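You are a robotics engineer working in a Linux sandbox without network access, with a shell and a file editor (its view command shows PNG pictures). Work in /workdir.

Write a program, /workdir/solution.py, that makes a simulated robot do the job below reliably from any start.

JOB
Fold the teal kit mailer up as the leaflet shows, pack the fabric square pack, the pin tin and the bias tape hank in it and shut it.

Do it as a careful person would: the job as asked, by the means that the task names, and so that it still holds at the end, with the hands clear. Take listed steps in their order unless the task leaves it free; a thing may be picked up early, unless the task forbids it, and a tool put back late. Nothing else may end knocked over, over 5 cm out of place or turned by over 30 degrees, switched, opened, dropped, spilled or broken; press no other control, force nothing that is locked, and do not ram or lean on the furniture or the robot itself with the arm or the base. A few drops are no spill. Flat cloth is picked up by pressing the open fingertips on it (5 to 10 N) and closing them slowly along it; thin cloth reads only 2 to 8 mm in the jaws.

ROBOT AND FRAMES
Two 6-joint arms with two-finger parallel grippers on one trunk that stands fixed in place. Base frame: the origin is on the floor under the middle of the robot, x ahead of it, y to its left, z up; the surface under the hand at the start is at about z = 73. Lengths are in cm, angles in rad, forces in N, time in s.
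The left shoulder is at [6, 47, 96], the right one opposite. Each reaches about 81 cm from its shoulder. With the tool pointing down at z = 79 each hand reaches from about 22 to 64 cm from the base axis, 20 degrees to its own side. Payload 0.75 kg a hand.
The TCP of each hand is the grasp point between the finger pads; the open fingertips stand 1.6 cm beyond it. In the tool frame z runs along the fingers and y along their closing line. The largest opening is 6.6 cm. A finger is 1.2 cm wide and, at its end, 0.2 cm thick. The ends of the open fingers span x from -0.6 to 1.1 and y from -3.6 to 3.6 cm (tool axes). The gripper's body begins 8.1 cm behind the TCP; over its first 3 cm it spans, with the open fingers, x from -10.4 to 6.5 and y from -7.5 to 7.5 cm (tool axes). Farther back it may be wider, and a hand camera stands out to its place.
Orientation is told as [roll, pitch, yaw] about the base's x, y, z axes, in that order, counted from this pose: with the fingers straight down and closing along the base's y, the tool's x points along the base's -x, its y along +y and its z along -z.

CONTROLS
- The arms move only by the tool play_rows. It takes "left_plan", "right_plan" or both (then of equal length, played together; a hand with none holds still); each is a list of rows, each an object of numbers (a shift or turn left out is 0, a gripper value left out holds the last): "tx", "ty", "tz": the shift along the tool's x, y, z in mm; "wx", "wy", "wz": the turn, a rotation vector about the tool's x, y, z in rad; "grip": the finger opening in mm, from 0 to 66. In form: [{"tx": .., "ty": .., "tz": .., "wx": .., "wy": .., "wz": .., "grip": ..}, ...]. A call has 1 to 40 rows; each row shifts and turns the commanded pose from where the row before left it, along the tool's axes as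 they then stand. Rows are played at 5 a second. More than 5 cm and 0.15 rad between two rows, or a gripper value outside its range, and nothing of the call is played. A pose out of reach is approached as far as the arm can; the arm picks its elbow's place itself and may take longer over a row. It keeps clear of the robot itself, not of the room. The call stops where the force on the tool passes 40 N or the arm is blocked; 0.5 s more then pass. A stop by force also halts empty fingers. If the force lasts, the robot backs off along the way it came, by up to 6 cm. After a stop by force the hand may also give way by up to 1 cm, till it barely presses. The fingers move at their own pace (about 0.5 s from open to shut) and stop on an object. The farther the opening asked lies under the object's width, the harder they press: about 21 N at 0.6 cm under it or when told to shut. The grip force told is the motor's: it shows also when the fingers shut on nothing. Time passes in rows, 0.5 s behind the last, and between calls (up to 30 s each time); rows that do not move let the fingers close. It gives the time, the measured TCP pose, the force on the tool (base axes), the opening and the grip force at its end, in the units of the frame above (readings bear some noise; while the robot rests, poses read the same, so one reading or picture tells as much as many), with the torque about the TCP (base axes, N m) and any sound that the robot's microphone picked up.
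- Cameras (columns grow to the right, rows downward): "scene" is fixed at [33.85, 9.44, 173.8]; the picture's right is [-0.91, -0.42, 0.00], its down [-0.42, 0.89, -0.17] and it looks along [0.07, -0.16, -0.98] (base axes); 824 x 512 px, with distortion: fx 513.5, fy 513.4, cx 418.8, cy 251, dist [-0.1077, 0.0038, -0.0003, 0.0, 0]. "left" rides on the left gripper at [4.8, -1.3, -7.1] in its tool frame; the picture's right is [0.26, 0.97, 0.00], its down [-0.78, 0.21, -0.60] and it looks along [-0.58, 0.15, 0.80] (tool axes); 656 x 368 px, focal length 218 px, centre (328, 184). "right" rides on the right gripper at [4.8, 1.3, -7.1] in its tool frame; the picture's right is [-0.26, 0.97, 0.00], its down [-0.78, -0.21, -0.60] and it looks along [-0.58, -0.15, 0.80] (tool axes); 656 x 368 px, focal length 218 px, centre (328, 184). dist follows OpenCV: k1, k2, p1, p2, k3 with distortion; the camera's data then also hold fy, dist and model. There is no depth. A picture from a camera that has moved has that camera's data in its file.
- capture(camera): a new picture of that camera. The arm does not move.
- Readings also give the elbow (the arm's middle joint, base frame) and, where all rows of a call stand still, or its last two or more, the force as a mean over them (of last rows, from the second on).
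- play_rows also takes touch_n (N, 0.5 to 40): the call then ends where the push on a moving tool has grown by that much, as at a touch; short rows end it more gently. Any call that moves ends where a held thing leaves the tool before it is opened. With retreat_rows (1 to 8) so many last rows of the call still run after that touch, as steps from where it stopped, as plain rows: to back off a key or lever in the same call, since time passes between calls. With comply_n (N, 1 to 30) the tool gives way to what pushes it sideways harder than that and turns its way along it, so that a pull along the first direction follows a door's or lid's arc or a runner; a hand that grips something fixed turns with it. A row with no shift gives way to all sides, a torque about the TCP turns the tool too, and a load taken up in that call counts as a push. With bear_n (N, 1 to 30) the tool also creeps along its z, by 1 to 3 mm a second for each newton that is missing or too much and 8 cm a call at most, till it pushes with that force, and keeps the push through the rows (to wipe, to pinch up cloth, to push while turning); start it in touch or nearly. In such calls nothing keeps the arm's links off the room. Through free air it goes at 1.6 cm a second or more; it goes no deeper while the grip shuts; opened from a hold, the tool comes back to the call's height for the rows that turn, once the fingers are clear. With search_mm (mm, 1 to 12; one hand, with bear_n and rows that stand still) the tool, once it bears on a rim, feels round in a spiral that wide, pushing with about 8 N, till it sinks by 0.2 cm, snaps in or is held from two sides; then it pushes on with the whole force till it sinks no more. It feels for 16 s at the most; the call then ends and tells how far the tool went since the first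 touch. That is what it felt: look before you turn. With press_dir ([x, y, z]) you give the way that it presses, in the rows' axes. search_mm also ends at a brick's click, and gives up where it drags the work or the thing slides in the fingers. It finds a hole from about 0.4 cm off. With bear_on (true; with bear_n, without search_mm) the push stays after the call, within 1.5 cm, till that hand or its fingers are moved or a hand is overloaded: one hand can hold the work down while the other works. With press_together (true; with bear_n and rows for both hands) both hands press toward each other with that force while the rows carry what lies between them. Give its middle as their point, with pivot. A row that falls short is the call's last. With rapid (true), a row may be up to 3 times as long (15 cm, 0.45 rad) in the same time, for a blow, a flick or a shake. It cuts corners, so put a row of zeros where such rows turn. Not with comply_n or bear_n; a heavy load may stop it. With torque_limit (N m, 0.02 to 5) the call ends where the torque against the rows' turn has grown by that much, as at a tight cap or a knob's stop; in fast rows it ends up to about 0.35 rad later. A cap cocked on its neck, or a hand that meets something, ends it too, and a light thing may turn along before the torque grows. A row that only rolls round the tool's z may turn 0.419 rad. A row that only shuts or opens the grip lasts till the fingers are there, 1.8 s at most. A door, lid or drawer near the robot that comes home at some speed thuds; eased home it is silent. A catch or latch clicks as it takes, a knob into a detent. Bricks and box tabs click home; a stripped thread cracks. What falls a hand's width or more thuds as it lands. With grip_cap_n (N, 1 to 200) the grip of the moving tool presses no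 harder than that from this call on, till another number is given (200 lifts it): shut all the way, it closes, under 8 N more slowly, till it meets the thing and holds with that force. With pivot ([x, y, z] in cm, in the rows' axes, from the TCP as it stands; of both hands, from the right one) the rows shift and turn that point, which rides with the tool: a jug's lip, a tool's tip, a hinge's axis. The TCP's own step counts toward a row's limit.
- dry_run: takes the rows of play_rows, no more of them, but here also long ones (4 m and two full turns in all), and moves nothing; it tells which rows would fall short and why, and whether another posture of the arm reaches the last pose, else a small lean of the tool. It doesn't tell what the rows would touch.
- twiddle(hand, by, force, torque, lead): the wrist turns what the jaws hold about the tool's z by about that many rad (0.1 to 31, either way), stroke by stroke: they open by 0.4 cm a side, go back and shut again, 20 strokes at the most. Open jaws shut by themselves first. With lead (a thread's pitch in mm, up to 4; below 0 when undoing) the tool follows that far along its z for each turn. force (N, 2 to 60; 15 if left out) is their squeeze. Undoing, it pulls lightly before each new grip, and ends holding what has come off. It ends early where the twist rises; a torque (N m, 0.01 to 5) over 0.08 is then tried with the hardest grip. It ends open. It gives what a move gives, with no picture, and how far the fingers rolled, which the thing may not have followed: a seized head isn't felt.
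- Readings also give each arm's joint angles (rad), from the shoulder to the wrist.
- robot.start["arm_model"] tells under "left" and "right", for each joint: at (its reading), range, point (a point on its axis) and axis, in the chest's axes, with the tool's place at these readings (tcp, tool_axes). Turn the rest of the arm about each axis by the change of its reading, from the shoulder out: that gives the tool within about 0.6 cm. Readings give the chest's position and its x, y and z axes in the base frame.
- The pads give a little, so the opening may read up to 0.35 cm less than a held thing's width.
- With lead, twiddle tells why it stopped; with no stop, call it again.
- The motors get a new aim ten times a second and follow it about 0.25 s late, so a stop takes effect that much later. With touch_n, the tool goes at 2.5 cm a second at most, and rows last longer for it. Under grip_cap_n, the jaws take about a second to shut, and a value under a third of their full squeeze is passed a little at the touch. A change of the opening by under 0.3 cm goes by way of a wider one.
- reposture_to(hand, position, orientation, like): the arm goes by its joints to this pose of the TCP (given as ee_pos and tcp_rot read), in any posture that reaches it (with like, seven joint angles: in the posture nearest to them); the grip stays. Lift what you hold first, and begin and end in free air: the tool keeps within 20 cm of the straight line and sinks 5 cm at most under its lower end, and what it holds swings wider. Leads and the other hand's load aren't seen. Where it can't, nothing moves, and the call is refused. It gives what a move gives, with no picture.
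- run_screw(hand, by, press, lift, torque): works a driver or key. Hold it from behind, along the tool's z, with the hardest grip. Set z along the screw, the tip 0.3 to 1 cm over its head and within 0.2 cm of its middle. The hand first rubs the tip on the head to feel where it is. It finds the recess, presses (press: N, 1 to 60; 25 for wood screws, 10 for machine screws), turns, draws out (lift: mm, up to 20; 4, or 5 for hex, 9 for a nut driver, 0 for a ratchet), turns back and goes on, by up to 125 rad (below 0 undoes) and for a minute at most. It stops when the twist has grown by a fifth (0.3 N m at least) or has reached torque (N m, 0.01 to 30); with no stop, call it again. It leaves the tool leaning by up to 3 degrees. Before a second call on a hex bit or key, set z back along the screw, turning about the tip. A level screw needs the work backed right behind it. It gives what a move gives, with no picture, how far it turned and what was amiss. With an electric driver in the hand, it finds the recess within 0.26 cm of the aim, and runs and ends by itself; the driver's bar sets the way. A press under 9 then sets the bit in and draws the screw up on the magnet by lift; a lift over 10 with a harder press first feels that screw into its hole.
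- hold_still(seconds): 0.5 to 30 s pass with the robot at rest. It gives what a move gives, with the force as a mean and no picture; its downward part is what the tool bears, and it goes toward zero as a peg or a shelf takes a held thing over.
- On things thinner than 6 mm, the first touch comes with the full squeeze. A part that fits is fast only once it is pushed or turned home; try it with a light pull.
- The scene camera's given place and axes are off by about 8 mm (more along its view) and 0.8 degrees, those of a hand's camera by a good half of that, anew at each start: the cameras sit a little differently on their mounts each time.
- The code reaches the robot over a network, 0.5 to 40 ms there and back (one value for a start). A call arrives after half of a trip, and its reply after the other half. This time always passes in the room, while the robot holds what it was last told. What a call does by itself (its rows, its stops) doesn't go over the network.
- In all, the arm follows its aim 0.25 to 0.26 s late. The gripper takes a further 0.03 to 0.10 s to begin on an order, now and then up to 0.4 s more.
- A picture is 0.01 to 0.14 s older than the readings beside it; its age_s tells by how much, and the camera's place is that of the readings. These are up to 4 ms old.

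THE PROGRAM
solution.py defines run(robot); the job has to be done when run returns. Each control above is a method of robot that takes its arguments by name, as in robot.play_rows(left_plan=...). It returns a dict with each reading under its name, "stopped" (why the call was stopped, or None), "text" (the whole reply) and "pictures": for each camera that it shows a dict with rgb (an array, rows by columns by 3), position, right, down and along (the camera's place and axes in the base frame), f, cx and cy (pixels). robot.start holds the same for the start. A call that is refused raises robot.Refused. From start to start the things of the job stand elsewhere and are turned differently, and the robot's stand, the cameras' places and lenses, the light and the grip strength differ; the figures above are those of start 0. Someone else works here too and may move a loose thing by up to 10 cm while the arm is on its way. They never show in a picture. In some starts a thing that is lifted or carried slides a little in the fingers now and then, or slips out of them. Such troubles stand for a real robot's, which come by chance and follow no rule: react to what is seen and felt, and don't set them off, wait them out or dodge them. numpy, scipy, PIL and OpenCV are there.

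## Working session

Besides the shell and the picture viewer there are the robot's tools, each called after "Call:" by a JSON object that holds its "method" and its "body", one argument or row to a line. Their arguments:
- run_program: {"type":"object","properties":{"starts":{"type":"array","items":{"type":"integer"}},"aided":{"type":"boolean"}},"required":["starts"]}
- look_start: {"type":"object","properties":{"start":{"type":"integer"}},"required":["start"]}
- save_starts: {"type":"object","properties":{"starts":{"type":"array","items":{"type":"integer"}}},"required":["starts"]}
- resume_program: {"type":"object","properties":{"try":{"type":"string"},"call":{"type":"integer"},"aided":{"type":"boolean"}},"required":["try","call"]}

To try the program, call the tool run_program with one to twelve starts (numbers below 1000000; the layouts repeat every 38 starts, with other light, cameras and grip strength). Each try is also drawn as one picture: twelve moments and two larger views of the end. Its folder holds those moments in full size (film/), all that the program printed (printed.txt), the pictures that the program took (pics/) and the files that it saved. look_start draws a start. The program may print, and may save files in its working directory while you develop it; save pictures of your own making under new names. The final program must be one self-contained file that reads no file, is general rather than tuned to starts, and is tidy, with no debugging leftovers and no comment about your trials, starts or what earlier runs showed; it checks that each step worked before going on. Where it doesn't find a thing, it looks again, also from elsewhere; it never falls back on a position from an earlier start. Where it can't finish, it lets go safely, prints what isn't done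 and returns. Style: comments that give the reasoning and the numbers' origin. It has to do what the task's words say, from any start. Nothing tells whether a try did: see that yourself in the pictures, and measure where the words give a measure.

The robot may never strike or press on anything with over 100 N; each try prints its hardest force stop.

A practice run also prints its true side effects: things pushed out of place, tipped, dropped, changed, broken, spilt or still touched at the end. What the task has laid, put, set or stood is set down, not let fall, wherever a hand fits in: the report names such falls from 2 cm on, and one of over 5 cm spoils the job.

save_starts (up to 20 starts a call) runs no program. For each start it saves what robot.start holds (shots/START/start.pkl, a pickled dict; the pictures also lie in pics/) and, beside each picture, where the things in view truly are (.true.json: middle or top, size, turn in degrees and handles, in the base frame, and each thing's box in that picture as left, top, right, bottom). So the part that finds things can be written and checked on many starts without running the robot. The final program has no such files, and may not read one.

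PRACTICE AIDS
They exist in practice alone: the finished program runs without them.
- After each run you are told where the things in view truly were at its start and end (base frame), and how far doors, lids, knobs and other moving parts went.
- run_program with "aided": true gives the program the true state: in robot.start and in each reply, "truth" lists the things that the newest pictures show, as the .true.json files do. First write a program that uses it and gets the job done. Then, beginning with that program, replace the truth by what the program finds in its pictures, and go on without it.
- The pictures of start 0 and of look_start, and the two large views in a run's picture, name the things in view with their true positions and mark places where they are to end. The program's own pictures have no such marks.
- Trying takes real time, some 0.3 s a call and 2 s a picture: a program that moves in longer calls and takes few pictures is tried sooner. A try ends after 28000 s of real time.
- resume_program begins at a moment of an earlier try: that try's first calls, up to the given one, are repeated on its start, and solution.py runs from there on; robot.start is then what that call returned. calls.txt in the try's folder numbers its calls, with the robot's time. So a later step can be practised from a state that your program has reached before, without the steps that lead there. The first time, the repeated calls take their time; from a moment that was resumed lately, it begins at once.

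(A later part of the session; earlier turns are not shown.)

```bash
cd /workdir; cat src/g_hands.py src/h_fold.py
```

```text
# ---------------------------------------------------------------- holding and sliding the mailer

WIDE = 6.2  # an opening that leaves the fingers room to give either way


def finger(sign, grip):
    """The end of one finger's pad; with sign 0, the middle between both."""
    return TIP + Y * sign * grip / 2


def tip_drop(axes):
    """How far the lowest corner of a fingertip, 1.2 by 0.2 cm, lies under its middle."""
    return .55 * abs(axes[2, 0]) + .2 * abs(axes[2, 1])


def between(first, last, step):
    return np.linspace(first, last, 2 + int(abs(last - first) / step))


def spot(rig, name, flat, folds):
    """A point of a panel and the panel's axes in the mailer's frame, with some creases changed."""
    rotations, shifts = place_panels(np.zeros(3), np.eye(3), with_folds(rig.tracker.angles(), folds))
    return rotations[INDEX[name]] @ vec(*flat) + shifts[INDEX[name]], rotations[INDEX[name]]


def drawn_back(way, distance):
    return way.but(point=way.point - distance * way.axes[:, 2], push=(0, 0, 0))


def shifted(way, u, v, z):
    return way.but(point=way.point + vec(u, v, z))


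def check_pinch(rig, side, name):
    """Card between the pads reads 0.18 cm or more, empty jaws 0.01."""
    if not .08 < rig.width(side) < 1.2:
        raise Setback(f'the {side} hand has no hold of the {name}')


def on_wing(rig, side, back, wing, slant, grip=SHUT, out=3.3, below=0., lid=0.):
    """The hand along a wing, with the end of its rear finger so far out from the crease and below the card's middle."""
    s = SIDES[side]
    point, axes = spot(rig, f'{side} wing', (16.8 + out / 2, s * (8.2 + out), CARD / 2 - below),
                       {'back': back, 'lid': lid, f'{side} wing': wing})
    return Way(point, axes @ turn(Z, -s * slant) @ attitude(180, 0, 90 * s), grip, finger(-s, grip))


def on_lid(rig, side, back=88, lid=0, press=8):
    """Wing and lid pinched together from the side. This steers the back wall and presses the mailer down."""
    return on_wing(rig, side, back, 0, 22, out=-1, lid=lid).but(push=-press * Z)


def hold_way(rig, side, kind):
    """The blank weighs less than its creases resist, so one hand holds it down while the other folds.
    Two fingertips press on the base, on a side flap or on a finished side wall's rim, or the jaws pinch the
    front wall or the lid. The hand leans away from the middle, which leaves that free for the other."""
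    if kind == 'lid':
        return on_lid(rig, side)
    s = SIDES[side]
    (u, v, z), (yaw, lean), grip, press = {'base': ((0, 3, CARD), (0, 0), WIDE, 10),
                                           'flap': ((0, 15.3, CARD), (90, 31), WIDE, 18),
                                           'rim': ((-1, 8.75, 6.75), (90, 50), 5.6, 16),
                                           'wall': ((-5.65, 3, 3.3), (-90, 30), SHUT, 8),
                                           'handle': ((-5.65, 3, 3.5), (-90, 8), SHUT, 4)}[kind]
    axes = attitude(s * yaw, 0, s * lean)
    return Way((u, s * v, z + tip_drop(axes)), axes, grip, push=-press * Z)


def press_on(rig, side, way):
    """From 3 cm over a waypoint: look, correct the aim just short of it, and bear on it."""
    rig.look(side)
    rig.move(side, drawn_back(way, 1), free=True)
    rig.move(side, drawn_back(way, 0), way, step=.5)


def pinch_wall(rig, side, way):
    fork = way.but(grip=4., push=(0, 0, 0))
    rig.reach(side, drawn_back(fork, 5.5))
    rig.look(side)
    fork = shifted(fork, -2.5 * cosd(rig.tracker.angle('front')), 0, 0)
    rig.move(side, drawn_back(fork, 4), fork, *[way.but(grip=grip, push=(0, 0, 0)) for grip in (2.5, 1.2, SHUT, SHUT)],
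             way, step=1.2)
    check_pinch(rig, side, 'front wall')
    rig.tracker.expect({'front': 89}, 2)


def pinch_lid(rig, side):
    way, angle = partial(on_wing, rig, side, wing=0, slant=22), rig.tracker.angle
    below = 2.5 - 2.5 * sind(angle(f'{side} wing'))
    rig.reach(side, way(angle('back'), grip=5, out=8, below=below))
    rig.look(side)
    start = angle('back')
    rig.move(side, *(way(start, grip=grip, out=out, below=below * grip / 5) for grip, out in ((5, 7), (5, -1), (2.5, -1))),
             *(way(back, out=-1) for back in (start, start, *between(start, 88, 6))), on_lid(rig, side), step=1.2)
    check_pinch(rig, side, 'lid')
    rig.tracker.expect({'back': 87, 'lid': 0, f'{side} wing': 0}, 3)


def hold(rig, side, kind):
    """Make this the only hold on the mailer."""
    if rig.arms[side].hold == kind:
        return
    release(rig)
    way = hold_way(rig, side, kind)
    if kind == 'lid':
        pinch_lid(rig, side)
    elif kind in ('wall', 'handle'):
        pinch_wall(rig, side, way)
    else:
        rig.reach(side, drawn_back(way, 5), drawn_back(way, 3))
        press_on(rig, side, way)
    rig.arms[side].hold = kind


def let_go(rig, side, distance=6.):
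    """Stop pressing, open, and draw back along the fingers."""
    arm, (point, axes) = rig.arms[side], rig.where(side)
    rig.tracker.expect({'wall': {'front': 85}, 'handle': {'front': 85}, 'lid': {'back': 88, 'lid': -1}}.get(arm.hold, {}), 3)
    opening, arm.hold = [Way(point, grip=4.)] * 3 * (arm.grip < 4), None
    rig.move(side, Way(point), *opening, Way(point - distance * axes[:, 2]), step=1.2, free=True)


def release(rig):
    for side, arm in rig.arms.items():
        if arm.hold:
            let_go(rig, side)


def carry(rig, sides, pose, press):
    """Slide the mailer to a pose by the hands that have hold of it. It may slip, so look and go on."""
    for _ in range(3):
        start = rig.tracker.pose()
        if np.all(np.abs(pose - start) < (.6, .6, 3)):
            return
        paths = {side: [] for side in sides}
        for side, (x, y, yaw) in product(sides, np.linspace(start, pose, 7)[1:]):
            point, axes = rig.where(side)
            paths[side].append(Way(vec(x, y, TABLE_Z) + turn(Z, yaw) @ point, turn(Z, yaw) @ axes, push=-press * Z))
        rig.play(paths, step=1, frame=BASE)
        rig.tracker.state[Tracker.PLACE] = start + .9 * (pose - start)
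        rig.tracker.loosen(np.abs(pose - start) @ (.1, .1, .04))
        rig.look('scene', *sides)


def arrange(rig, needs, sweep=(), blocks=()):
    """Slide the mailer, if need be, to where the hands can do these waypoints. No one pose suits all steps:
    the left arm reaches only the near left of the table, and the robot's plate overhangs the near edge.
    The pads grip card better than the table does, so till the walls stand, pressing fingertips take it along."""
    angle = rig.tracker.angle
    side, kind, press = (('right', 'base', 10) if angle('back') < 60 else ('left', 'flap', 14) if angle('front') < 70 else
                         ('right', 'wall' if angle('left inner') < 90 else 'handle', 4))
    way = hold_way(rig, side, kind)
    pose = choose_pose(rig.tracker, needs, [(side, way)], rig.blocks() + list(blocks), rig.nearest, sweep)
    if np.any(pose != rig.tracker.pose()):
        hold(rig, side, kind)
        carry(rig, [side], pose, press)
        rig.move(side, Way(rig.where(side)[0], push=way.push))


# ---------------------------------------------------------------- folding the flat panels

def rest_after(peak):
    """Where a crease comes to rest after being bent to this angle, as measured on ears and walls."""
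    return max(0., .6 * (peak - 16.5))


def foresee(rig, *outcomes):
    """Tell the next look what a move may lead to. It may also have changed nothing."""
    rig.outcomes = [*outcomes, {name: rig.tracker.angle(name) for name in outcomes[0]}]


def graze(rig, way, name, flat, gap=0.):
    """The waypoint whose working finger, with its tip over this point of a panel, lies against its outer face."""
    point, axes = spot(rig, name, (*flat, 0), way.folds)
    depth = np.arange(0, 6.6, .1)[:, None]
    edges = np.vstack([np.hstack([k * (.55 + .34 * depth), sign * (.2 + .4 * depth), -depth])
                       for k in (1, -1) for sign in ((np.sign(way.at[1]), 0) if way.at[1] else (1, -1))])
    edges = edges @ way.axes.T @ axes
    over = ((edges + (*flat, 0)) @ RIM_NORMALS[INDEX[name]].T - RIM_OFFSETS[INDEX[name]]).max(1) < 0
    aside = unit(axes[:, 2] - (axes[:, 2] @ way.axes[:, 2]) * way.axes[:, 2])
    return way.but(point=point - edges[over | (np.tile(depth[:, 0], 4) == 0), 2].max() * axes[:, 2] - gap * aside)


def bend(rig, side, make_ways, seconds, outcome):
    """Take a panel out to its peak and back. Card creeps: a crease that is held there a while springs back less."""
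    rig.reach(side, make_ways()[0][0])
    rig.look(side)
    out, back = make_ways()
    foresee(rig, outcome)
    rig.move(side, *out, step=1.2)
    rig.wait(seconds)
    rig.move(side, *back, step=1.2, free=True)
    rig.look('scene', side)


# For each panel that is lifted off the table: where along its crease, the hand's attitude (yaw, du), how wide
# the panel is there, and the hand's tilt. Beyond that tilt the finger's back would meet the table.
LIFTS = {'left inner': (0, (0, -8), 5.97, 52), 'right inner': (0, (0, 0), 5.97, 52),
         'right wing': (18.3, (0, -5), 5.37, 45), 'front': (-4, (90, 0), 6.2, 52)}


def lift(rig, name):
    """Raise a panel that lies flat or nearly so. One fingertip presses just behind the crease, the other finger
    closes on the panel's cut edge, and the hand tilts about the crease. Friction takes the edge along."""
    (along, pose, width, tilt), side = LIFTS[name], 'right'
    panel, start, upright = PANELS[INDEX[name]], rig.tracker.angle(name), attitude(*pose)
    ajar = start > 10
    setback = min(.4, (OPEN - width * cosd(start)) / 2 - .05)
    span = width * cosd(start) + setback + .15 * ajar
    # On a flat panel the outer tip must reach down to the table; an edge that is ajar stands higher on its pad.
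    level = 0. if ajar else -np.degrees(CARD / span)
    point = panel.hinge + along * np.abs(panel.axis) - setback * panel.outward + (CARD / 2 + tip_drop(upright)) * Z
    inner, opening = -np.sign(upright[:, 1] @ panel.outward), min(OPEN, span + .5)
    down = Way(point, turn(panel.axis, level) @ upright, opening, finger(inner, opening))
    arrange(rig, [(side, down.but(axes=turn(panel.axis, angle) @ upright)) for angle in between(level, tilt, 9)])
    release(rig)
    rig.reach(side, drawn_back(down, 2 + width * sind(start)))
    rig.look(side)
    rig.move(side, drawn_back(down, .8), free=True)
    rig.look(side, slip=.1)
    rig.move(side, drawn_back(down, .5), free=True)
    rig.move(side, down, down.but(push=-16 * Z), step=.4)
    for cap in (9, 12, 15):  # the tips' own friction may stall the jaws short of the edge
        rig.move(side, *[down.but(push=-16 * Z, grip=SHUT)] * 5, grip_cap_n=cap + 3 * ajar)
        if rig.width(side) < span + .1:
            break
    at = finger(inner, rig.width(side))
    pivot, back = rig.where(side, at)[0], rest_after(start + tilt) - start + 5
    if rig.width(side) > span - 1:  # narrower, the finger has missed the edge
        foresee(rig, {name: start + 16})
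        rig.move(side, *[Way(pivot, turn(panel.axis, angle) @ upright, SHUT, at, -16 * Z)
                         for angle in (*between(level, tilt, 5), *between(tilt, back, 10))], grip_cap_n=9 + 3 * ajar)
    end = Way(pivot, rig.where(side)[1], OPEN, finger(inner, OPEN))
    rig.move(side, drawn_back(end, .3), drawn_back(end, .3), drawn_back(end, 5), grip_cap_n=200, free=True)
    rig.look('scene', side)


def swing_lid(rig, peak, seconds):
    """The back wall has no free edge, so the right hand pinches the raised wing and takes wall and lid up as one."""
    side, angle = 'right', rig.tracker.angle
    flat = angle('back') < 15
    way = partial(on_wing, rig, side, slant=10 if flat else 30)

    def carried(back):  # level with the table the hand must lean down to the wing, and past upright up to it
        return way(back, np.interp(back, (0, 70, 135), (42, 15, -5)))

    # From the table, the lower fingertip slides in under the wing, which ends at v = -13.
    scoop = [way(0, 44, grip=OPEN).but(point=(18.5, v, z)) for v, z in ((-15.5, 4), (-13.8, .35), (-11.8, .35))]
    ways = (scoop[1:] if flat else []) + [carried(back) for back in between(angle('back') + 5, peak, 30)]
    arrange(rig, [('left', hold_way(rig, 'left', 'flap')), *((side, need) for need in ways)])
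    hold(rig, 'left', 'flap')
    rig.reach(side, scoop[0] if flat else way(angle('back'), angle('right wing'), grip=4, out=8, below=2))
    rig.look(side)
    start, wing, rest = angle('back'), 44 if flat else angle('right wing'), rest_after(peak) + 5
    if flat:
        rig.move(side, *scoop, *(way(1, wing, grip=grip, below=grip / 4) for grip in (5, 3.5, 2, 1)), step=1)
    else:
        rig.move(side, *(way(start, wing, grip=grip, out=out, below=grip / 2)
                         for grip, out in ((4, 7), (4, 3.3), (2, 3.3))), step=1.2)
    rig.move(side, *[way(start + 1, wing)] * 3)
    check_pinch(rig, side, 'wing')
    rig.tracker.expect({'right wing': 22 if flat else 10}, 7)
    rig.tracker.expect({'lid': angle('lid')}, 2)
    foresee(rig, {'back': rest})
    rig.move(side, *map(carried, between(start + 5, peak, 7)), step=1.5)
    rig.wait(seconds)
    rig.move(side, *map(carried, between(peak, rest, 10)), step=2)
    let_go(rig, side, 5)
    rig.look('scene', side)


def push_ways(rig, side, name, table, grip, sign, planned=True):
    """A fingertip goes behind a panel, takes it round to a peak angle and lets it come back: two lists of waypoints.
    Each row of the table gives an angle, the point of the panel, and the hand's attitude."""
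    start, peak = rig.tracker.angle(name), table[-1, 0]
    rest = max(start, rest_after(peak))
    out = [(start, 1.), *((angle, 0.) for angle in between(start, peak, 12))]
    steps = [*out, *((angle, 0.) for angle in between(peak, rest, 20)[1:]), (rest, 1.)]
    rows = [[np.interp(angle, table[:, 0], column) for column in table.T[1:]] for angle, _ in steps]

    def grazing(ways):
        return [graze(rig, way, name, row[:2], gap) for way, row, (_, gap) in zip(ways, rows, steps)]

    ways = grazing([Way((0, 0, 0), attitude(*row[2:]), grip, finger(sign, grip), folds={name: angle}, touching=(name,))
                    for (angle, _), row in zip(steps, rows)])
    ways = grazing(rig.plan(side, ways)) if planned else ways
    return [drawn_back(ways[0], 4), *ways[:len(out)]], [*ways[len(out):], drawn_back(ways[-1], 5)]


def push_round(rig, side, name, kind, table, seconds, grip=SHUT, sign=0):
    """Overbend a panel with a fingertip while the other hand has this kind of hold."""
    ways, other = partial(push_ways, rig, side, name, np.array(table, float), grip, sign), OTHER[side]
    out = ways(planned=False)[0]
    arrange(rig, [(other, hold_way(rig, other, kind)), *((side, out[k]) for k in (1, len(out) // 2, -1))])
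    hold(rig, other, kind)
    bend(rig, side, ways, seconds, {name: rest_after(table[-1][0]) + 2})


def stand_front_wall(rig):
    """Only 20 s at 154 degrees, nearly flat on the base, leave the wall upright enough for its ears to be trapped."""
    push_round(rig, 'right', 'front', 'flap', [(35, -10.9, -2.5, 90, 0, -10), (90, -10.3, -2.5, 90, -5, -10),
                                               (154, -10.3, -2.5, 90, -18, -10)], 20, grip=3.6, sign=1)


def fold_ear(rig, side, wall):
    """The hand leans outward and turns with the ear, which keeps its rail clear of the lid."""
    s = SIDES[side]
    table = {'front': [(0, -9, 13, -90, -8, 35), (70, -9, 13, -70, -5, 35), (150, -9, 13, -35, 8, 35)],
             'back': [(0, 6.7, 13.1, -90, 27, 35), (50, 6.7, 13.1, -70, 18, 35), (80, 7.5, 13.1, -55, 0, 38),
                      (135, 7.7, 13.1, -55, -22, 35)]}[wall]
    push_round(rig, side, f'{side} {wall} ear', 'wall', np.multiply(table, (1, 1, s, s, 1, s)), 8)


# ---------------------------------------------------------------- the rolled side walls

class Roll:
    """A side flap is a chain of three panels: outer wall, top strip and inner wall. It is rolled over the ears
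    till the inner wall's tabs click into the base. Angles come in that order."""
    RAISED, CREASED, CURLED, LATCHED = (46, 0, 18), (50, 54, 40), (55, 58, 55), (90, 80, 100)

    def __init__(self, rig, side):
        self.rig, self.side, self.other, self.s = rig, side, OTHER[side], SIDES[side]
        self.names = tuple(f'{side} {part}' for part in ('outer', 'top', 'inner'))

    def angles(self):
        return [self.rig.tracker.angle(name) for name in self.names]

    def folds(self, angles):
        return dict(zip(self.names, angles))

    def axes(self, lean):
        """Leaning outward. Near upright the hand slants forward, to keep its camera mount in front of the lid."""
        return turn(X, -self.s * lean) @ turn(Y, np.interp(lean, (-3, 16), (-21, -7))) @ attitude()

    def way(self, angles, distance, lean, grip, sign=0, height=0.):
        """A fingertip at this distance down the inner wall and this height off its middle plane."""
        point = spot(self.rig, self.names[2], (-.4, self.s * (16.4 + distance), CARD / 2 + height), self.folds(angles))[0]
        return Way(point, self.axes(lean), grip, finger(sign, grip))

    def pressing(self, angles, distance, lean, press=0., gap=0.):
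        """The back of the shut fingers on the inner wall's back."""
        way = self.way(angles, distance, lean, SHUT).but(folds=self.folds(angles), push=press * vec(0, -.5 * self.s, -1))
        return graze(self.rig, way, self.names[2], (-.4, self.s * (16.4 + distance)), gap)

    def fork(self, angles, distance, lean, along, room):
        """One fingertip on the inner wall's back, the other finger this far behind the outer wall."""
        way = self.way(angles, distance, lean, WIDE, -self.s).but(folds=self.folds(angles))
        way = graze(self.rig, way, self.names[2], (along, self.s * (16.4 + distance)))
        corners = [spot(self.rig, name, (0, self.s * v, CARD / 2), way.folds)[0]
                   for name, v in zip(self.names, (9.3, 15.65, 16.4))]
        profile = (np.vstack([np.linspace(*corners[:2], 60), corners[2]]) - way.point) * [0, 1, 1]
        widths = self.s * profile[profile @ way.axes[:, 2] < 0] @ way.axes[:, 1]
        grip = min(widths.max(initial=0) + CARD / 2 + room, OPEN)
        return way.but(grip=grip, at=finger(-self.s, grip))

    def squeezed(self, lean):
        """Both walls between the fingers, the inner fingertip low."""
        return Way((-.9, self.s * (8.35 + (1.05 - 5.1 * sind(lean)) / 2), 1.4), self.axes(lean), SHUT)

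    def raise_ways(self):
        outer, top, inner = self.angles()
        start, rest = max(38, outer + top + inner), rest_after(88) + 5

        def pinched(angle, grip=SHUT, distance=3.6):
            total = max(start, np.interp(angle, (0, 50, 88), (38, 68, 78)))
            return self.way((angle, 0, total - angle), distance, 90 - total, grip)

        fork = self.way((outer, top, inner), 4, 90 - start, 3.4, self.s, -1.2)
        return ([drawn_back(fork, 4), fork, *(pinched(outer + 3, grip) for grip in (2, 1, SHUT, SHUT)),
                 *map(pinched, between(outer + 8, 88, 10))],
                [*map(pinched, between(88, rest, 15)), *[pinched(rest, 3.)] * 2, pinched(rest, 3., 8.5)])

    def crease_ways(self):
        now = self.angles()
        return [self.pressing(*row) for row in (
            (now, 1.7, 52, 0, 2), (now, 1.7, 52, 0, .3), ((68, 0, 27), 1.6, 56), ((87, 3, 40), 1.5, 60, 1),
            ((90, 15, 60), 1.5, 62, 2), ((90, 25, 72), 1.5, 62, 5), ((90, 55, 45), 1.5, 62, 10), ((90, 88, 12), 1.5, 62, 14))]

    def close_ways(self):
        outer = min(self.angles()[0] + 6, 70)
        return [self.fork(*row) for row in (
            ((outer, 60, 100 - outer), 4, 50, -2.6, .7), ((72, 60, 42), 3.7, 40, -2.6, 0), ((90, 60, 42), 3.2, 27, -2.6, .1),
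            ((90, 72, 55), 3, 16, -2.6, .1), ((90, 80, 72), 3.3, 6, -2.4, .1), ((90, 84, 76), 4.4, -2, -1.6, .1),
            ((90, 85, 80), 5.2, -5, -.9, .1))]

    def raise_flap(self):
        """Pinch the inner wall and carry the outer wall up by it."""
        rig, out = self.rig, self.raise_ways()[0]
        arrange(rig, [(self.other, hold_way(rig, self.other, 'wall')), (self.side, out[1]), (self.side, out[-1])])
        hold(rig, self.other, 'wall')
        bend(rig, self.side, self.raise_ways, 8, self.folds(self.RAISED))

    def hold_lid(self):
        """With the back wall held upright, its ear stays low enough for the flap to roll over it."""
        ways = (self.pressing((90, 88, 12), 1.5, 62), self.fork((90, 60, 42), 3.2, 27, -2.6, .1), self.squeezed(-8))
        arrange(self.rig, [(self.other, on_lid(self.rig, self.other, 93, -14)), *((self.side, way) for way in ways)])
        hold(self.rig, self.other, 'lid')

    def crease(self):
        """The strip's crease is still stiff. The fingers' backs lay the inner wall level and drag the strip over."""
        rig, side = self.rig, self.side
        self.hold_lid()
        rig.reach(side, self.crease_ways()[0])
        rig.look(side)
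        ways = self.crease_ways()
        foresee(rig, self.folds(self.CREASED))
        rig.creep(side, ways[:-3])
        rig.move(self.other, on_lid(rig, self.other, 92, 0, 10))
        rig.creep(side, ways[-3:])
        rig.wait(8)
        rig.move(side, *(self.pressing(*row) for row in (
            ((88, 55, 40), 1.5, 62), ((70, 52, 35), 1.5, 56), ((50, 50, 30), 1.5, 52, 0, 2))), step=1.2, free=True)
        rig.look(side)

    def close(self):
        """Fork the flap, stand the outer wall up and draw the inner wall down inside; then squeeze and press
        till the tabs click. The other hand bends the lid back, out of the way of this hand's camera mount."""
        rig, side = self.rig, self.side
        if rig.arms[self.other].hold != 'lid':
            self.hold_lid()
        rig.move(self.other, on_lid(rig, self.other, 93, -14, 14), step=1)
        rig.tracker.expect({'back': 90, 'lid': -11}, 4)
        rig.reach(side, drawn_back(self.close_ways()[0], 4.5))
        rig.look(side)
        ways, clicks = self.close_ways(), rig.clicks
        foresee(rig, self.folds(self.CURLED), self.folds(self.LATCHED))
        rig.creep(side, ways[:5])
        rig.move(self.other, on_lid(rig, self.other, 100, -17, 10), step=.3)
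        rig.creep(side, ways[5:])
        rig.move(side, *[self.squeezed(-5)] * 4)
        miss = (rig.where(side, meant=False)[0] - self.squeezed(-5).point) * Y
        for lean in (-5, -8, -11, -14):  # leaning inward draws the inner wall's foot out toward its slots
            way = shifted(self.squeezed(lean), *miss)
            rig.move(side, way.but(push=-18 * Z))
            if rig.clicks > clicks:
                rig.outcomes = rig.outcomes[1::-1]
                break
        way = way.but(grip=4)
        rig.move(side, way, way, way.but(axes=self.axes(-2)), Way(way.point + vec(-1, .5 * self.s, 7)), step=1, free=True)
        release(rig)
        rig.look('scene', side)
        if self.angles()[2] > 90 and self.angles()[0] > 84:
            rig.tracker.expect({**self.folds(self.LATCHED), f'{side} front ear': 90, f'{side} back ear': 90}, .5)
```

```bash
cd /workdir; cat src/i_pack.py src/j_shut.py src/k_main.py
```

```text
# ---------------------------------------------------------------- packing

TABLE_MIDDLE, TABLE_HALF = vec(45, -12, TABLE_Z), (38, 62)  # the part of the room that is searched
FLOOR = .35      # the tray's floor and the mailer's base lie about this high over the table
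GRASP = .3       # how far over that floor the fingertips take an item: low, as the items are only 1.6 cm high


@dataclass
class Item:
    name: str
    colour: str
    size: tuple          # length, width and height
    level: float         # the height at which its colour shows: the tin's sides are red too
    slot: float          # its place across the mailer. Side by side, the three leave a finger's room between them.
    place: tuple = None  # x, y and yaw of its length, as last seen
    packed: bool = False

    def spot(self, tracker, view, frame, half, cell):
        """The patch of its colour that is most like it in size: how far off that is, and x, y and yaw in the frame."""
        found = [(np.inf, None)]
        for points in tracker.patches(view, view.masks[self.colour], frame, half, cell, .6 * self.size[0] - 1):
            if len(points) * cell ** 2 > 3:  # the hank's two blue ends together cover 12 cm2
                middle, (a, b), yaw = cv2.minAreaRect(np.float32(points))
                miss = abs(max(a, b) - self.size[0]) + abs(min(a, b) - self.size[1])
                found.append((miss, vec(*middle, yaw + 90 * (a < b))))
        return min(found, key=lambda k: k[0])

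    def see(self, rig, view, tolerance=1.6):
        """Look for it in a picture: near its last place if that is a hand's picture, else all over the table."""
        near = view.name in SIDES and self.place is not None
        middle, half = (vec(*self.place[:2], TABLE_Z), (16, 16)) if near else (TABLE_MIDDLE, TABLE_HALF)
        miss, place = self.spot(rig.tracker, view, (middle + (FLOOR + self.level) * Z, np.eye(3)), half, .1 if near else .15)
        if miss < tolerance:
            self.place = place + (*middle[:2], 0)
            rig.things[self.name] = Block((*self.place[:2], TABLE_Z + 1), (self.size[0] / 2, self.size[1] / 2, 1.1), self.place[2])
        return miss < tolerance

    def corners(self):
        half = vec(*self.size[:2], 0) / 2
        return put(self.place[None], half * [(1, 1, 0), (1, -1, 0), (-1, -1, 0), (-1, 1, 0)])[0]

    def in_mailer(self, rig):
        origin, basis = rig.tracker.frame()
        return (self.corners() - origin) @ basis

    def check_packed(self, rig):
        """It counts as packed with its middle well inside the walls, which stand at u = 5.5 and v = 8.4."""
        self.packed = bool(np.all(np.abs(self.in_mailer(rig).mean(0)[:2]) < (4, 7)))
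        if self.packed:
            del rig.things[self.name]


def find(rig, item):
    for number, view in enumerate(rig.lookouts()):
        if item.see(rig, view, 1.6 + .5 * number):  # one that is half hidden, or lies on its side, does in the end
            return
        item.place = None
    raise Setback(f'the {item.name} is not to be seen')


def map_room(rig, view, items):
    """Mark what else stands on the table, from a picture of the scene camera."""
    tracker, frame = rig.tracker, (TABLE_MIDDLE, np.eye(3))
    if all([item.see(rig, view) for item in items if not item.packed]) and not any(item.packed for item in items):
        # The tray is of clear plastic and hardly shows. Its rim runs 2.6 cm outside the items.
        rig.things['tray'] = Block.around(np.vstack([item.corners() for item in items]), 2.6, 0, 1.3)
    yellow = tracker.patches(view, view.masks['yellow'], frame, TABLE_HALF, .4, .4)
    for number, points in enumerate(points for points in yellow if len(points) * .4 ** 2 > 80):
        rig.things[f'envelope {number}'] = Block.around(points + TABLE_MIDDLE[:2], .3, 0, 1.2)
    # Teal that lies wholly beyond the blank is printed on the leaflet, from 5 cm over its foot on. It leans far back.
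    placed = tracker.placed()
    teal = [np.c_[points, np.zeros(len(points))] + TABLE_MIDDLE
            for points in tracker.patches(view, view.votes > 0, frame, TABLE_HALF, .4, .4)]
    printed = [points for points in teal if len(points) > 60 and points[:, 0].min() > tracker.pose()[0] + 20
               and panel_distances(placed, points).min() > 3]
    if printed and 'leaflet' not in rig.things:
        (x, right, _), left = np.vstack(printed).min(0), np.vstack(printed)[:, 1].max()
        for name, foot, height in (('leaflet', x - 5, 4), ('leaflet top', x + 2, 16)):
            rig.things[name] = Block((foot + 20, (left + right) / 2, TABLE_Z), (20, (left - right) / 2 + 6, height))


def choose_grasp(rig, item, sides):
    """The hand and waypoint (base frame) that take an item across its width, and the hand's lean along it.
    In the mailer the hand must lean about 16 degrees toward its mount, so it best takes the item that way too.
    Leaning across lifts one fingertip, so little of that is allowed. The right hand spares sliding the mailer."""
    opening, options = min(OPEN, item.size[1] + 1.9), []
    quarters = range(0, 360, 90 if item.size[0] == item.size[1] else 180)
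    blocks, placed = [block for name, block in rig.things.items() if name != item.name], rig.tracker.placed()
    for side, quarter, lean, across in product(sides, quarters, range(1, 37, 5), range(-10, 11, 5)):
        axes = turn(Z, item.place[2] + quarter) @ attitude(0, lean, across)
        way = Way((*item.place[:2], TABLE_Z + FLOOR + GRASP + .35 * opening * sind(abs(across))), axes, opening)
        body = arm_spheres(side, way.tcp(), axes, opening)
        body = body[body[:, 5] == 0]
        lack = max(overreach(side, way.tcp(), axes).max() + .5, (body[:, 3] - clearance(blocks, body[:, :3])).max() + 1, 0)
        hindered = max((body[:, 3] + 1 - panel_distances(placed, body[:, :3])).max(), 0)
        options.append((lack + .2 * hindered + .02 * abs(lean - 16) + .05 * abs(across) + .7 * (side == 'left'), side, way, lean))
    return min(options, key=lambda option: option[0])[1:]


def slot_way(rig, item, items, lean):
    """Where to set an item down: its own slot, or the nearest one that those packed before have left free.
    The camera is toward the lid. Near a side wall the hand leans to the middle, as the fingers thicken by 22 degrees."""
    places = np.arange(-5.25, 5.3, .15)
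    costs = .1 * np.abs(places - item.slot)
    for other in (other.in_mailer(rig)[:, 1] for other in items if other.packed):
        costs += np.maximum(np.minimum(places - other.min(), other.max() - places) + item.size[1] / 2 + .6, 0)
    v = places[costs.argmin()]
    across = np.interp(v, (-5.25, -2.5, 2.5, 5.25), (-13, 0, 0, 13))
    axes = turn(Z, 180) @ attitude(0, np.clip(lean, 12, 22), across)
    return Way((.4, v, CARD + GRASP + .1 + item.size[1] / 2 * sind(abs(across))), axes, SHUT)


def pick(rig, side, item, way, lean):
    """Take an item, aiming by the hand's own camera. Returns the grasp that was used and its lean."""
    for _ in range(4):
        rig.reach(side, rig.local(drawn_back(way, 6)))
        before = item.place
        if not item.see(rig, rig.view(side), 2.5):
            raise Setback(f'the {item.name} is not where it was')
        _, way, lean = choose_grasp(rig, item, [side])
        if np.linalg.norm((item.place - before)[:2]) < 1.2 and rig.wrist_turn(side, rig.local(way))[1] < .3:
            break
    rig.move(side, drawn_back(way, 4), drawn_back(way, 2.2), frame=BASE, step=1.5, free=True)
    rig.move(side, way, frame=BASE, step=.7)
    rig.move(side, *[way.but(grip=SHUT)] * 4, frame=BASE)
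    if not 1 < rig.width(side) < item.size[1] + .8:
        raise Setback(f'the {side} hand has no hold of the {item.name}')
    del rig.things[item.name]
    rig.arms[side].load = item.size[0] / 2
    return way, lean


def slid(rig, side, item, lean):
    """The item's middle in the tool's frame. It may have slid along the pads."""
    tcp, axes = rig.arms[side].pose()
    basis = axes @ attitude(0, lean).T
    miss, place = item.spot(rig.tracker, rig.view(side), (tcp + axes @ TIP + (item.level - GRASP) * basis[:, 2], basis), (7, 5), .08)
    return TIP + (axes.T @ basis[:, 0] * place[0] if miss < 1.5 else 0)


def pack(rig, item, items):
    """Carry one item from wherever it lies into the mailer and set it down on the base."""
    release(rig)
    find(rig, item)
    item.check_packed(rig)
    if item.packed:
        return
    side, way, lean = choose_grasp(rig, item, SIDES)
    body = arm_spheres(side, way.tcp(), way.axes, way.grip)[:-3]
    down = slot_way(rig, item, items, lean)
    arrange(rig, [(side, down), (side, shifted(down, 0, 0, 9))], blocks=[Block.around(body, 3, 5, 30)])
    release(rig)
    way, lean = pick(rig, side, item, way, lean)
    arm, width = rig.arms[side], rig.width(side)

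    def check_held():
        if rig.width(side) < width - 1:
            raise Setback(f'the {item.name} has slipped out')

    try:
        rig.move(side, shifted(way.but(grip=SHUT), 0, 0, 6), frame=BASE, step=1.5, free=True)
        check_held()
        # Round the lid, whose wings stand out to v = 13.6, and in over the walls, which are 6.75 high.
        down, (u, v, _) = slot_way(rig, item, items, lean), rig.where(side)[0]
        via = [vec(along, np.sign(v) * out, 10) for along, out in ((14, 22), (4, 23), (-2, 17)) if along < u]
        rig.reach(side, shifted(down, -.5, 0, 9), via=via)
        check_held()
        rig.look(side)
        down = slot_way(rig, item, items, lean).but(at=slid(rig, side, item, lean))
        rig.move(side, shifted(down, 0, 0, 7.5), shifted(down, 0, 0, 2.2), step=1.2, free=True)
        rig.move(side, down, down.but(push=-2 * Z), step=.6)
    except Setback:
        if rig.width(side) > width - 1:  # still held: put it back
            rig.reach(side, rig.local(shifted(way.but(grip=SHUT), 0, 0, 6)))
            rig.move(side, way.but(grip=SHUT), frame=BASE, step=1)
        raise
    finally:
        arm.load = 0.
    # Open by shifting toward the middle, so that the outer finger stays off the side wall.
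    loose = shifted(down.but(grip=width + 1), 0, -.2 * np.sign(down.point[1]) * (abs(down.point[1]) > 3), 0)
    rig.move(side, *[loose] * 3, shifted(loose, 0, 0, 1.8), shifted(loose, -.5, -.25 * down.point[1], 9), step=1, free=True)
    item.place = vec(*(arm.pose()[0][:2]), 0)
    if item.see(rig, rig.view(side), 2.5):
        item.check_packed(rig)


# ---------------------------------------------------------------- shutting the lid

HALF_DOWN = 45  # at this angle of the lid its wings are inside the side walls, and the tuck flap is still free


def over_wing(rig, side, wing, lid, grip=SHUT, back=0., lean=None):
    """A wing pinched from its far edge. As it turns in, the hand leans, so that the two hands' rails stay apart."""
    s, folds = SIDES[side], {'lid': lid, f'{side} wing': wing}
    lean = np.interp(wing, (50, 95), (0, 10)) if lean is None else lean
    point, axes = spot(rig, f'{side} wing', (19, s * 11.6, -max(grip - 1, 0) / 2), folds)
    local = turn(Y, lean) @ turn(Z, s * 20) @ np.array([[0, 0, -1.], [s, 0, 0], [0, -s, 0]])
    return drawn_back(Way(point, axes @ local, grip, finger(s, max(grip, CARD + 2 * sind(lean)))), back)


def leave_wing(rig, side, lean):
    """Barely open, back out along the wing and then sideways, under the other hand."""
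    way, s = over_wing(rig, side, 90, HALF_DOWN, 1.2, 3.3, lean), SIDES[side]
    return [*[drawn_back(way, -3.3)] * 3, way, shifted(way, 0, 5 * s, 0),
            shifted(way.but(axes=turn(Y, 25) @ way.axes), 0, 11 * s, 2)]


def beside_tuck(rig, lid, tuck, grip=SHUT, out=0.):
    """The tuck flap pinched from the right."""
    point, axes = spot(rig, 'tuck', (26.7, -6.4 - out, CARD / 2), {'lid': lid, 'tuck': tuck})
    return Way(point, axes @ turn(Z, -10) @ np.array([[1., 0, 0], [0, 0, 1], [0, -1, 0]]), grip)


def astride(rig, lid, tuck, depth, room):
    """One fingertip this deep down the tuck flap's outer face, the other with this much room over the lid."""
    folds, grip = {'lid': lid, 'tuck': tuck}, 5.4
    front, axes = spot(rig, 'tuck', (23.05 + depth, -1, 0), folds)
    rear = np.array([spot(rig, 'lid', (u, -1, -room), folds)[0] for u in np.arange(16, 23, .1)]) - front
    rear = rear[np.abs(np.linalg.norm(rear, axis=1) - grip).argmin()]
    lean = max(18, np.degrees(np.arctan2(rear[2], rear[0])))
    return Way(front, attitude(90, -lean, -8), grip, finger(1, grip),
               np.interp(tuck, (50, 90), (0, 3)) * axes[:, 2] - 3 * (room == 0) * Z)


def on_top(rig, lid, lean, press=0, gap=0):
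    """The rear fingertip on the middle of the lid."""
    return Way(spot(rig, 'lid', (17.8, -1, -gap), {'lid': lid})[0], attitude(90, -lean, -8), WIDE, finger(-1, WIDE), -press * Z)


def tuck_needs(rig):
    return [('left', hold_way(rig, 'left', 'rim')),
            *(('right', way) for way in (beside_tuck(rig, HALF_DOWN, 0, 3, 8), beside_tuck(rig, 58, 0),
                                         beside_tuck(rig, HALF_DOWN, 97), astride(rig, 47, 53, 4.3, .7),
                                         astride(rig, 50, 108, 3.8, .3), astride(rig, 71, 103, 3, 0), on_top(rig, 90, -6)))]


def lower_lid(rig):
    """Each hand turns a wing in, and both bring the lid half down. The left hand is left holding its wing."""
    def both(*rows):
        rig.play({side: [over_wing(rig, side, *row) for row in rows] for side in SIDES}, step=1.2)

    def needs(*rows):
        return [(side, over_wing(rig, side, *row)) for side in SIDES for row in rows]

    angle = rig.tracker.angle
    arrange(rig, needs((0, 0, 4, 3), (45, 0), (94, 0)))
    release(rig)
    for side in SIDES:
        rig.reach(side, over_wing(rig, side, angle(f'{side} wing'), angle('lid'), 4, 6), make_room=side == 'left')
        rig.look(side)
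    lid, wings = angle('lid'), {side: angle(f'{side} wing') for side in SIDES}
    rig.play({side: [over_wing(rig, side, wings[side], lid, *row) for row in ((4, 5), (4,), (2,), (), ())]
              for side in SIDES}, step=1.2)
    for side in SIDES:
        check_pinch(rig, side, 'wing')
    both(*((wing, lid) for wing in between(max(wings.values()) + 10, 94, 12)))
    rig.tracker.expect({'left wing': 91, 'right wing': 91}, 3)
    later = tuck_needs(rig) + needs((92, HALF_DOWN)) + [(side, leave_wing(rig, side, 5)[-1]) for side in SIDES]
    pose = choose_pose(rig.tracker, later, needs((94, lid)), rig.blocks(), rig.nearest)
    carry(rig, list(SIDES), pose, 0)
    foresee(rig, {'lid': HALF_DOWN - 3}, {'lid': 20, 'left wing': 50, 'right wing': 50})
    for lid in between(lid, HALF_DOWN, 10)[1:]:
        both((94 if lid < HALF_DOWN else 92, lid))
    rig.play({'right': leave_wing(rig, 'right', 10)[1:],
              'left': [over_wing(rig, 'left', 91, HALF_DOWN, lean=lean) for lean in (8, 5, 2, 0)]}, step=1.2)
    rig.arms['left'].hold = 'wing'


def bend_tuck(rig):
    """Pinch the tuck flap from the side, set the lid's crease so that the lid stays half down, and overbend the flap."""
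    angle, way, left = rig.tracker.angle, partial(beside_tuck, rig), rig.arms['left']
    if angle('lid') < 33:
        lower_lid(rig)
        rig.travel('right', way(HALF_DOWN, angle('tuck'), 3, 12), way(HALF_DOWN, angle('tuck'), 3, 4))
    else:
        hold(rig, 'left', 'rim')
        rig.reach('right', way(angle('lid'), angle('tuck'), 3, 12), way(angle('lid'), angle('tuck'), 3, 4))
    rig.look('right')
    lid, tuck = angle('lid'), angle('tuck')
    rig.move('right', way(lid, tuck, 3, 2), free=True)
    rig.move('right', *(way(lid, tuck, grip) for grip in (3, 1.5, SHUT, SHUT)), step=1.2)
    check_pinch(rig, 'right', 'tuck flap')
    if left.hold == 'wing':
        rig.move('left', *leave_wing(rig, 'left', 0), step=1.2)
        rim, left.hold = hold_way(rig, 'left', 'rim'), 'rim'
        rig.travel('left', shifted(drawn_back(rim, 0), 0, 10, 4), drawn_back(rim, 3))
        press_on(rig, 'left', rim)
        rig.move('right', way(50, tuck), way(58, tuck), step=1.2)  # beyond 58 degrees it would stay too low to clear
        rig.wait(5)
    foresee(rig, {'lid': 47, 'tuck': 54})
    rig.move('right', *(way(lid, max(tuck, least)) for lid, least in ((53, 12), (48, 25), (46, 40), (45, 55))), step=1.2)
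    rig.move('right', *(way(HALF_DOWN, bent) for bent in (70, 85, 97)), step=1.2)
    rig.wait(5)
    rig.move('right', way(46, 80), way(47, 56), *[way(47, 52, 1.5)] * 3, way(47, 52, 1.5, 4), way(47, 52, 4.5, 11),
             step=1.2, free=True)
    rig.look('right')


def tuck_in(rig):
    """Astride the lid's edge, one fingertip folds the tuck flap under while the other steers the lid down behind
    the front wall. Then that fingertip presses the lid home, where the flap's friction keeps it."""
    angle, way = rig.tracker.angle, partial(astride, rig)
    hold(rig, 'left', 'rim')
    if angle('lid') < 64:
        start = drawn_back(way(angle('lid'), angle('tuck'), 4.3, .7), 3)
        rig.travel('right', shifted(start, 0, -18, 2), start)
        rig.look('right')
        lid, tuck = angle('lid'), angle('tuck')
        foresee(rig, {'lid': 70, 'tuck': 99}, {'lid': 70, 'tuck': 35})
        rig.creep('right', [way(*row) for row in (
            (lid, tuck, 4.3, .7), (lid, max(tuck, 66), 4.3, .7), (lid + 1, 80, 4.2, .7), (lid + 2, 94, 4, .6),
            (lid + 3, 108, 3.8, .3), (max(56, lid + 4), 109, 3.5, 0), (max(61, lid + 5), 108, 3.3, 0),
            (66, 106, 3.1, 0), (71, 103, 3, 0))])
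    else:
        rig.reach('right', on_top(rig, angle('lid'), 15, gap=3))
    rig.outcomes = [{'lid': 90, 'tuck': 88}, {'lid': 76, 'tuck': 98}, {'lid': 74, 'tuck': 30}, {'lid': 50, 'tuck': 55}]
    rig.creep('right', [on_top(rig, *row) for row in ((71, 15, 3), (73, 5, 3), (78, -3, 3), (84, -6, 4), (90, -6, 6), (90, -6, 12))])
    rig.wait(10)
    rig.move('right', on_top(rig, 90, -6, gap=4), Way((-7, -12, 16), attitude(70, 0, -25), WIDE), free=True)
    rig.look('scene', 'right', 'left')


def shut(rig):
    if rig.tracker.angle('tuck') < 45:
        bend_tuck(rig)
    if rig.tracker.angle('tuck') >= 45:
        tuck_in(rig)


# ---------------------------------------------------------------- the job

TRIES = 5


def find_mailer(rig):
    for view in rig.lookouts():
        for _ in range(2):  # the silhouette of upright panels changes with the place
            rig.tracker.search_pose(view, np.arange(-80, 61, 4))
        if rig.fit([view], 0):
            return
    raise Setback('the mailer is not to be seen')


def calibrate(rig):
    """Each hand views the flat blank from four unlike attitudes, which tells the tracker its joints' errors."""
    middle = rig.tracker.frame()[0]
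    for side, s in SIDES.items():
        for offset, (yaw, du, dv) in (((2, 12, 11), (0, 0, 35)), ((6, 10, 7), (70, 0, 10)),
                                      ((4, 14, 6), (-80, -10, 35)), ((3, 14, 6), (0, 15, 0))):
            way = Way(middle + vec(*offset) * (1, s, 1), attitude(s * yaw, du, s * dv), OPEN)
            while overreach(side, way.tcp(), way.axes)[-1] > -.5:
                way = shifted(way, *unit((shoulder(side) - way.point) * (1, 1, 0)))
            rig.travel(side, rig.local(way))
            rig.look(side, slip=0)
        rig.park(side)


def survey(rig, items):
    find_mailer(rig)
    rig.nearest = max(24, rig.tracker.pose()[0] - 7.5)  # the table's edge leaves that much room in front of the blank
    calibrate(rig)
    map_room(rig, rig.view('scene'), items)
    rig.calibrated = True


def back_off(rig):
    """Open both hands and draw them back along their fingers."""
    for side in sorted(SIDES, key=lambda side: rig.arms[side].hold is not None):
        try:
            rig.arms[side].relax()
            rig.move(side, Way(rig.where(side)[0]), grip_cap_n=200)
            let_go(rig, side)
        except Setback:
            pass  # the other hand must still let go


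def recover(rig, items):
    """After a setback, find everything anew. If the mailer hasn't moved, a doubt about its place was groundless."""
    before, rig.wary = rig.tracker.pose(), True
    back_off(rig)
    find_mailer(rig)
    rig.wary = np.abs(rig.tracker.pose() - before) @ (1, 1, .2) > 1.5
    map_room(rig, rig.view('scene'), items)


def job(rig, items):
    """The steps in the leaflet's order: what each is for, how to tell that it is done, and how to do it.
    The inner walls are eased up first, while there is room beside them; they would later lie under the ears."""
    def bent(name, least):
        return lambda: rig.tracker.angle(name) > least

    def folded(side):
        roll = Roll(rig, side)
        return [(f'raise the {side} flap', bent(f'{side} outer', 35), roll.raise_flap),
                (f'crease the {side} flap', bent(f'{side} top', 35), roll.crease),
                (f'lock the {side} wall', bent(f'{side} inner', 95), roll.close)]

    def lifted(name):
        return f'lift the {name} panel', bent(name, 26), partial(lift, rig, name)

    return [('find the mailer', lambda: rig.calibrated, partial(survey, rig, items)),
            *map(lifted, ('left inner', 'right inner', 'right wing')),
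            ('lift the back wall', bent('back', 22), partial(swing_lid, rig, 78, 5)),
            lifted('front'),
            ('stand the back wall up', bent('back', 76), partial(swing_lid, rig, 146, 20)),
            ('stand the front wall up', bent('front', 77), partial(stand_front_wall, rig)),
            *((f'fold the {side} {wall} ear in', bent(f'{side} {wall} ear', 55), partial(fold_ear, rig, side, wall))
              for side in SIDES for wall in ('back', 'front')),
            *folded('right'), *folded('left'),
            *((f'pack the {item.name}', lambda item=item: item.packed, partial(pack, rig, item, items)) for item in items),
            ('shut the lid', lambda: bent('lid', 84)() and bent('tuck', 70)(), partial(shut, rig))]


def attempt(rig, items, done, action):
    """Try one step till it is seen to be done. Returns whether it is."""
    upset = False
    for _ in range(TRIES):
        try:
            if upset:
                recover(rig, items)
            upset = False
            if not done():
                action()
            if done():
                rig.wary = True
                return True
        except (Setback, rig.robot.Refused) as setback:
            print('Setback:', setback)
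            upset = True
    return False


def make_items():
    return [Item('fabric square pack', 'yellow', (5.1, 5.1, 1.7), 1.7, 0),
            Item('pin tin', 'red', (6.6, 4, 1.6), 1., 5.25),
            Item('bias tape hank', 'blue', (7.8, 3.8, 1.6), 1.6, -5.15)]


def finish(rig):
    for side in SIDES:
        try:
            release(rig)
            rig.park(side)
        except Setback:
            back_off(rig)


def run(robot):
    rig, items = Rig(robot), make_items()
    steps = job(rig, items)
    for number, (_, done, action) in enumerate(steps):
        if not attempt(rig, items, done, action):
            back_off(rig)
            print('Not done:', '; '.join(step[0] for step in steps[number:]))
            break
    else:
        print('The mailer is folded, packed and shut.')
    finish(rig)
```

```bash
cd /workdir; cat src/x_dev.py build.py; ls an runs/080_start12 | head -80
```

```text
# ================= development only
import pickle, base64, zlib, sys, time, traceback
np.set_printoptions(precision=2, suppress=True, linewidth=200)
LOG = open('log.txt', 'w')
def log(*a): print(*a, file=LOG, flush=True)
def abbr(n): return ''.join(w[0] for w in n.split()).upper()
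def short(n): return n.replace('teal kit mailer', '').strip().replace('lid wing', 'wing').replace('outer wall', 'outer').replace('inner wall', 'inner').replace('wall top', 'top').replace(' wall', '').replace('tuck flap', 'tuck')
def fm(v, n=1): return ','.join(f'{k:.{n}f}' for k in v)
def caller():
    f = sys._getframe(2)
    while f.f_code.co_name in ('move', 'creep', 'play', 'both', 'look', 'fit', 'view', '<listcomp>', 'travel', 'reach'): f = f.f_back
    return f'{f.f_code.co_name}:{f.f_lineno}'
class Counter:
    def __init__(s, robot): s.r = robot; s.n = 0; s.start = robot.start; s.Refused = robot.Refused
    def __getattr__(s, k):
        def f(**kw):
            r = getattr(s.r, k)(**kw); s.n += 1; return r
        return f
class Dev(Rig):
    def __init__(s, robot):
        super().__init__(Counter(robot)); s.last_tr = {}; s.fits = []; s.saved = {}; s.flags = []; s.seen = []
    def save(s, number, items):
        d = (s.robot.n, number, s.tracker.state, s.tracker.cov.astype(np.float32), {h: {k: v for k, v in a.__dict__.items() if k != 'tracker'} for h, a in s.arms.items()},
             {k: b.__dict__ for k, b in s.things.items()}, {k: getattr(s, k) for k in ('nearest', 'outcomes', 'calibrated', 'wary', 'clicks')}, [(i.place, i.packed) for i in items])
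        s.saved[s.robot.n] = (s.reply['t'], base64.b64encode(zlib.compress(pickle.dumps(d))).decode())
    def load(s, text, items):
        s.robot.n, number, s.tracker.state, cov, arms, things, extra, its = pickle.loads(zlib.decompress(base64.b64decode(text)))
        s.tracker.cov = cov.astype(float) + 1e-7 * np.eye(len(cov))
        for h in SIDES: s.arms[h].__dict__.update(arms[h])
        for k, d in things.items(): s.things[k] = Block((0, 0, 0), (0, 0, 0)); s.things[k].__dict__.update(d)
        s.__dict__.update(extra)
        for i, (p, k) in zip(items, its): i.place, i.packed = p, k
        return number
    def dump(s):
        pickle.dump(s.saved, open('marks.pkl', 'wb')); pickle.dump((s.fits, s.seen), open('fits.pkl', 'wb'))
    def truth(s, r):
        o = {}
        for t in r.get('truth') or []:
            n = short(t['name'])
            if 'now' in t: o[n] = t['now']
            elif n == '': o['box'] = vec(*t['centre'][:2], (t['yaw'] + 270) % 360 - 180, t['centre'][2] - 73.1, t['tilt'])
            elif n in ('pin tin', 'bias tape hank', 'fabric square pack'): o[n] = vec(*t['centre'], t['yaw'], t['tilt'])
        return o
    def tr(s, r):
        o = ''
        for n, x in s.truth(r).items():
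            d = np.abs(x - s.last_tr.get(n, 0))
            if n == 'box':
                if (d * [1, 1, .15, 1, .15]).max() > .16: o += f'|{fm(x)}| '; s.last_tr[n] = x
            elif np.ndim(x):
                if (d * [1, 1, 1, .1, .1]).max() > .3: o += f'{abbr(n)}<{fm(x)}> '; s.last_tr[n] = x
            elif d > 1.5: o += f'{abbr(n)}={x:.0f} '; s.last_tr[n] = x
        return o
    def take(s, r):
        super().take(r)
        s.notes = [l[:140] for l in r['text'].split('\n') if not any(k in l for k in ('ee_pos', 'tcp_rot', 'ft_force', 'moment', 'grip_w', 'finger_f', 'joint angles', 'joints allow', 'elbow:', 'chest', 'mean force', 'stops so far')) and not l.startswith('t: ')]
        s.pending = getattr(s, 'pending', []) + s.notes
        return r
    def play(s, paths, *a, **kw):
        try: super().play(paths, *a, **kw)
        finally:
            r = s.reply; B = s.tracker.frame()[1]; notes, s.pending = getattr(s, 'pending', []), []
            for h, w in paths.items():
                log(s.robot.n, caller(), h[0], fm(s.where(h, w[-1].at, False)[0]), 'e', fm(B.T @ s.arms[h].error()), 'F', fm(B.T @ vec(*r[h + '_ft_force']), 0), f"g{r[h + '_grip_width']:.2f}", *(['H', fm(B.T @ vec(*r[OTHER[h] + '_ft_force']), 0)] if s.arms[OTHER[h]].push.any() else []), *notes, s.tr(r))
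                if any('reach' in n for n in notes): s.flags.append(f'{s.robot.n}reach')
                notes = []
    def view(s, cam):
        r = s.robot.capture(camera=cam); v = View(cam, {**s.reply, **r}, cam in SIDES and s.arms[cam].push.any())
        v.n, v.truth = s.robot.n, s.truth(r); v.rec = (v.n, cam, {k: x for k, x in v.data.items() if k != 'rgb'}, v.joints, v.loaded, v.truth)
        s.seen.append((v.rec, s.tracker.state.copy(), caller())); return v
    def fit(s, views, slip):
        T = s.tracker; outcomes = s.outcomes; s.fits.append(([v.rec for v in views], T.state.copy(), T.cov.astype(np.float32), outcomes, slip, caller()))
        ok = super().fit(views, slip); tr = {}
        for v in views: tr.update(v.truth)
        off = {p.name: T.angle(p.name) - tr[p.name] for p in PANELS[1:] if p.name in tr and abs(T.angle(p.name) - tr[p.name]) > 3}
        e = T.pose() - tr['box'][:3] if 'box' in tr else np.zeros(3)
        log(s.robot.n, caller(), 'LOOK', *[v.name[0] + '(%.2f,%.2f)' % T.agreement(v) for v in views], 'ok' if ok else 'MISPLACED', fm(T.pose()), 'err', fm(e), *[f'{abbr(n)}:{T.angle(n):.0f}/{tr[n]:.0f}' for n in off], *[f'[{abbr(n)}={T.angle(n):.0f}]' for n in (outcomes or [{}])[0]], s.tr({'truth': None}))
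        if CHEAT and ok:
            for n, d in off.items():
                if abs(d) > CHEAT: T.expect({n: tr[n]}, 2); s.flags.append(f'{s.robot.n}{abbr(n)}{d:+.0f}')
        if ok and np.abs(e[:2]).max() > 1.3: s.flags.append(f'{s.robot.n}pose{fm(e)}')
        return ok
_attempt = attempt
def run(robot):
    rig, items = Dev(robot), make_items(); first = 0
    for t, text in CHECKPOINTS:
        if abs(t - robot.start['t']) < .3 and t > 0: first = rig.load(text, items)
    steps = job(rig, items); line = ''
    try:
        for number, (name, done, action) in list(enumerate(steps))[first:LAST]:
            rig.save(number, items); log('==', name, 'call', rig.robot.n, 't', rig.reply['t']); count = [0]
            def counted(): count[0] += 1; log('-- try', count[0], 'call', rig.robot.n); rig.save(number, items); action()
            ok = attempt(rig, items, done, counted)
            line += f" {number}{'x%d' % count[0] if count[0] != 1 else ''}{'(' + ' '.join(rig.flags[:4]) + ')' if rig.flags else ''}"; rig.flags = []
            if not ok: back_off(rig); line += ' NOT DONE ' + name; break
        else: rig.save(number + 1, items); line += ' DONE'
        finish(rig)
    except Exception: line += traceback.format_exc()[-600:]
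    finally: rig.dump(); print(line)
"""build.py [cheat=N] [last=N] [RUN/CALL ...] | final"""
import sys,glob,pickle
src=''.join(open(f).read() for f in sorted(glob.glob('/workdir/src/[a-w]_*.py')))
if 'final' not in sys.argv:
    o=dict(a.split('=') for a in sys.argv[1:] if '=' in a); cps=[]
    for a in sys.argv[1:]:
        if '/' in a:
            r,c=a.split('/'); cps.append(pickle.load(open(glob.glob(f'/workdir/runs/{r}*')[0]+'/marks.pkl','rb'))[int(c)])
    src+=f"CHEAT, LAST = {o.get('cheat',0)}, {o.get('last',99)}\nCHECKPOINTS = {cps!r}\n"+open('/workdir/src/x_dev.py').read()
compile(src,'s','exec'); open('/workdir/solution.py','w').write(src)
an:
box.txt
cal.pkl
cal.py
carve.py
dry.py
edit.py
fr.py
fr2.py
fr3.py
half.json
kin.py
lay.py
lib.py
occ.npy
q.py
stiff.py
stiff2.py
t1.py
tips.py
tips2.py
top.py
tw.py
twin.py
vis.py

runs/080_start12:
calls.txt
film
film.png
fits.pkl
log.txt
marks.pkl
pics
printed.txt
solution.py
```

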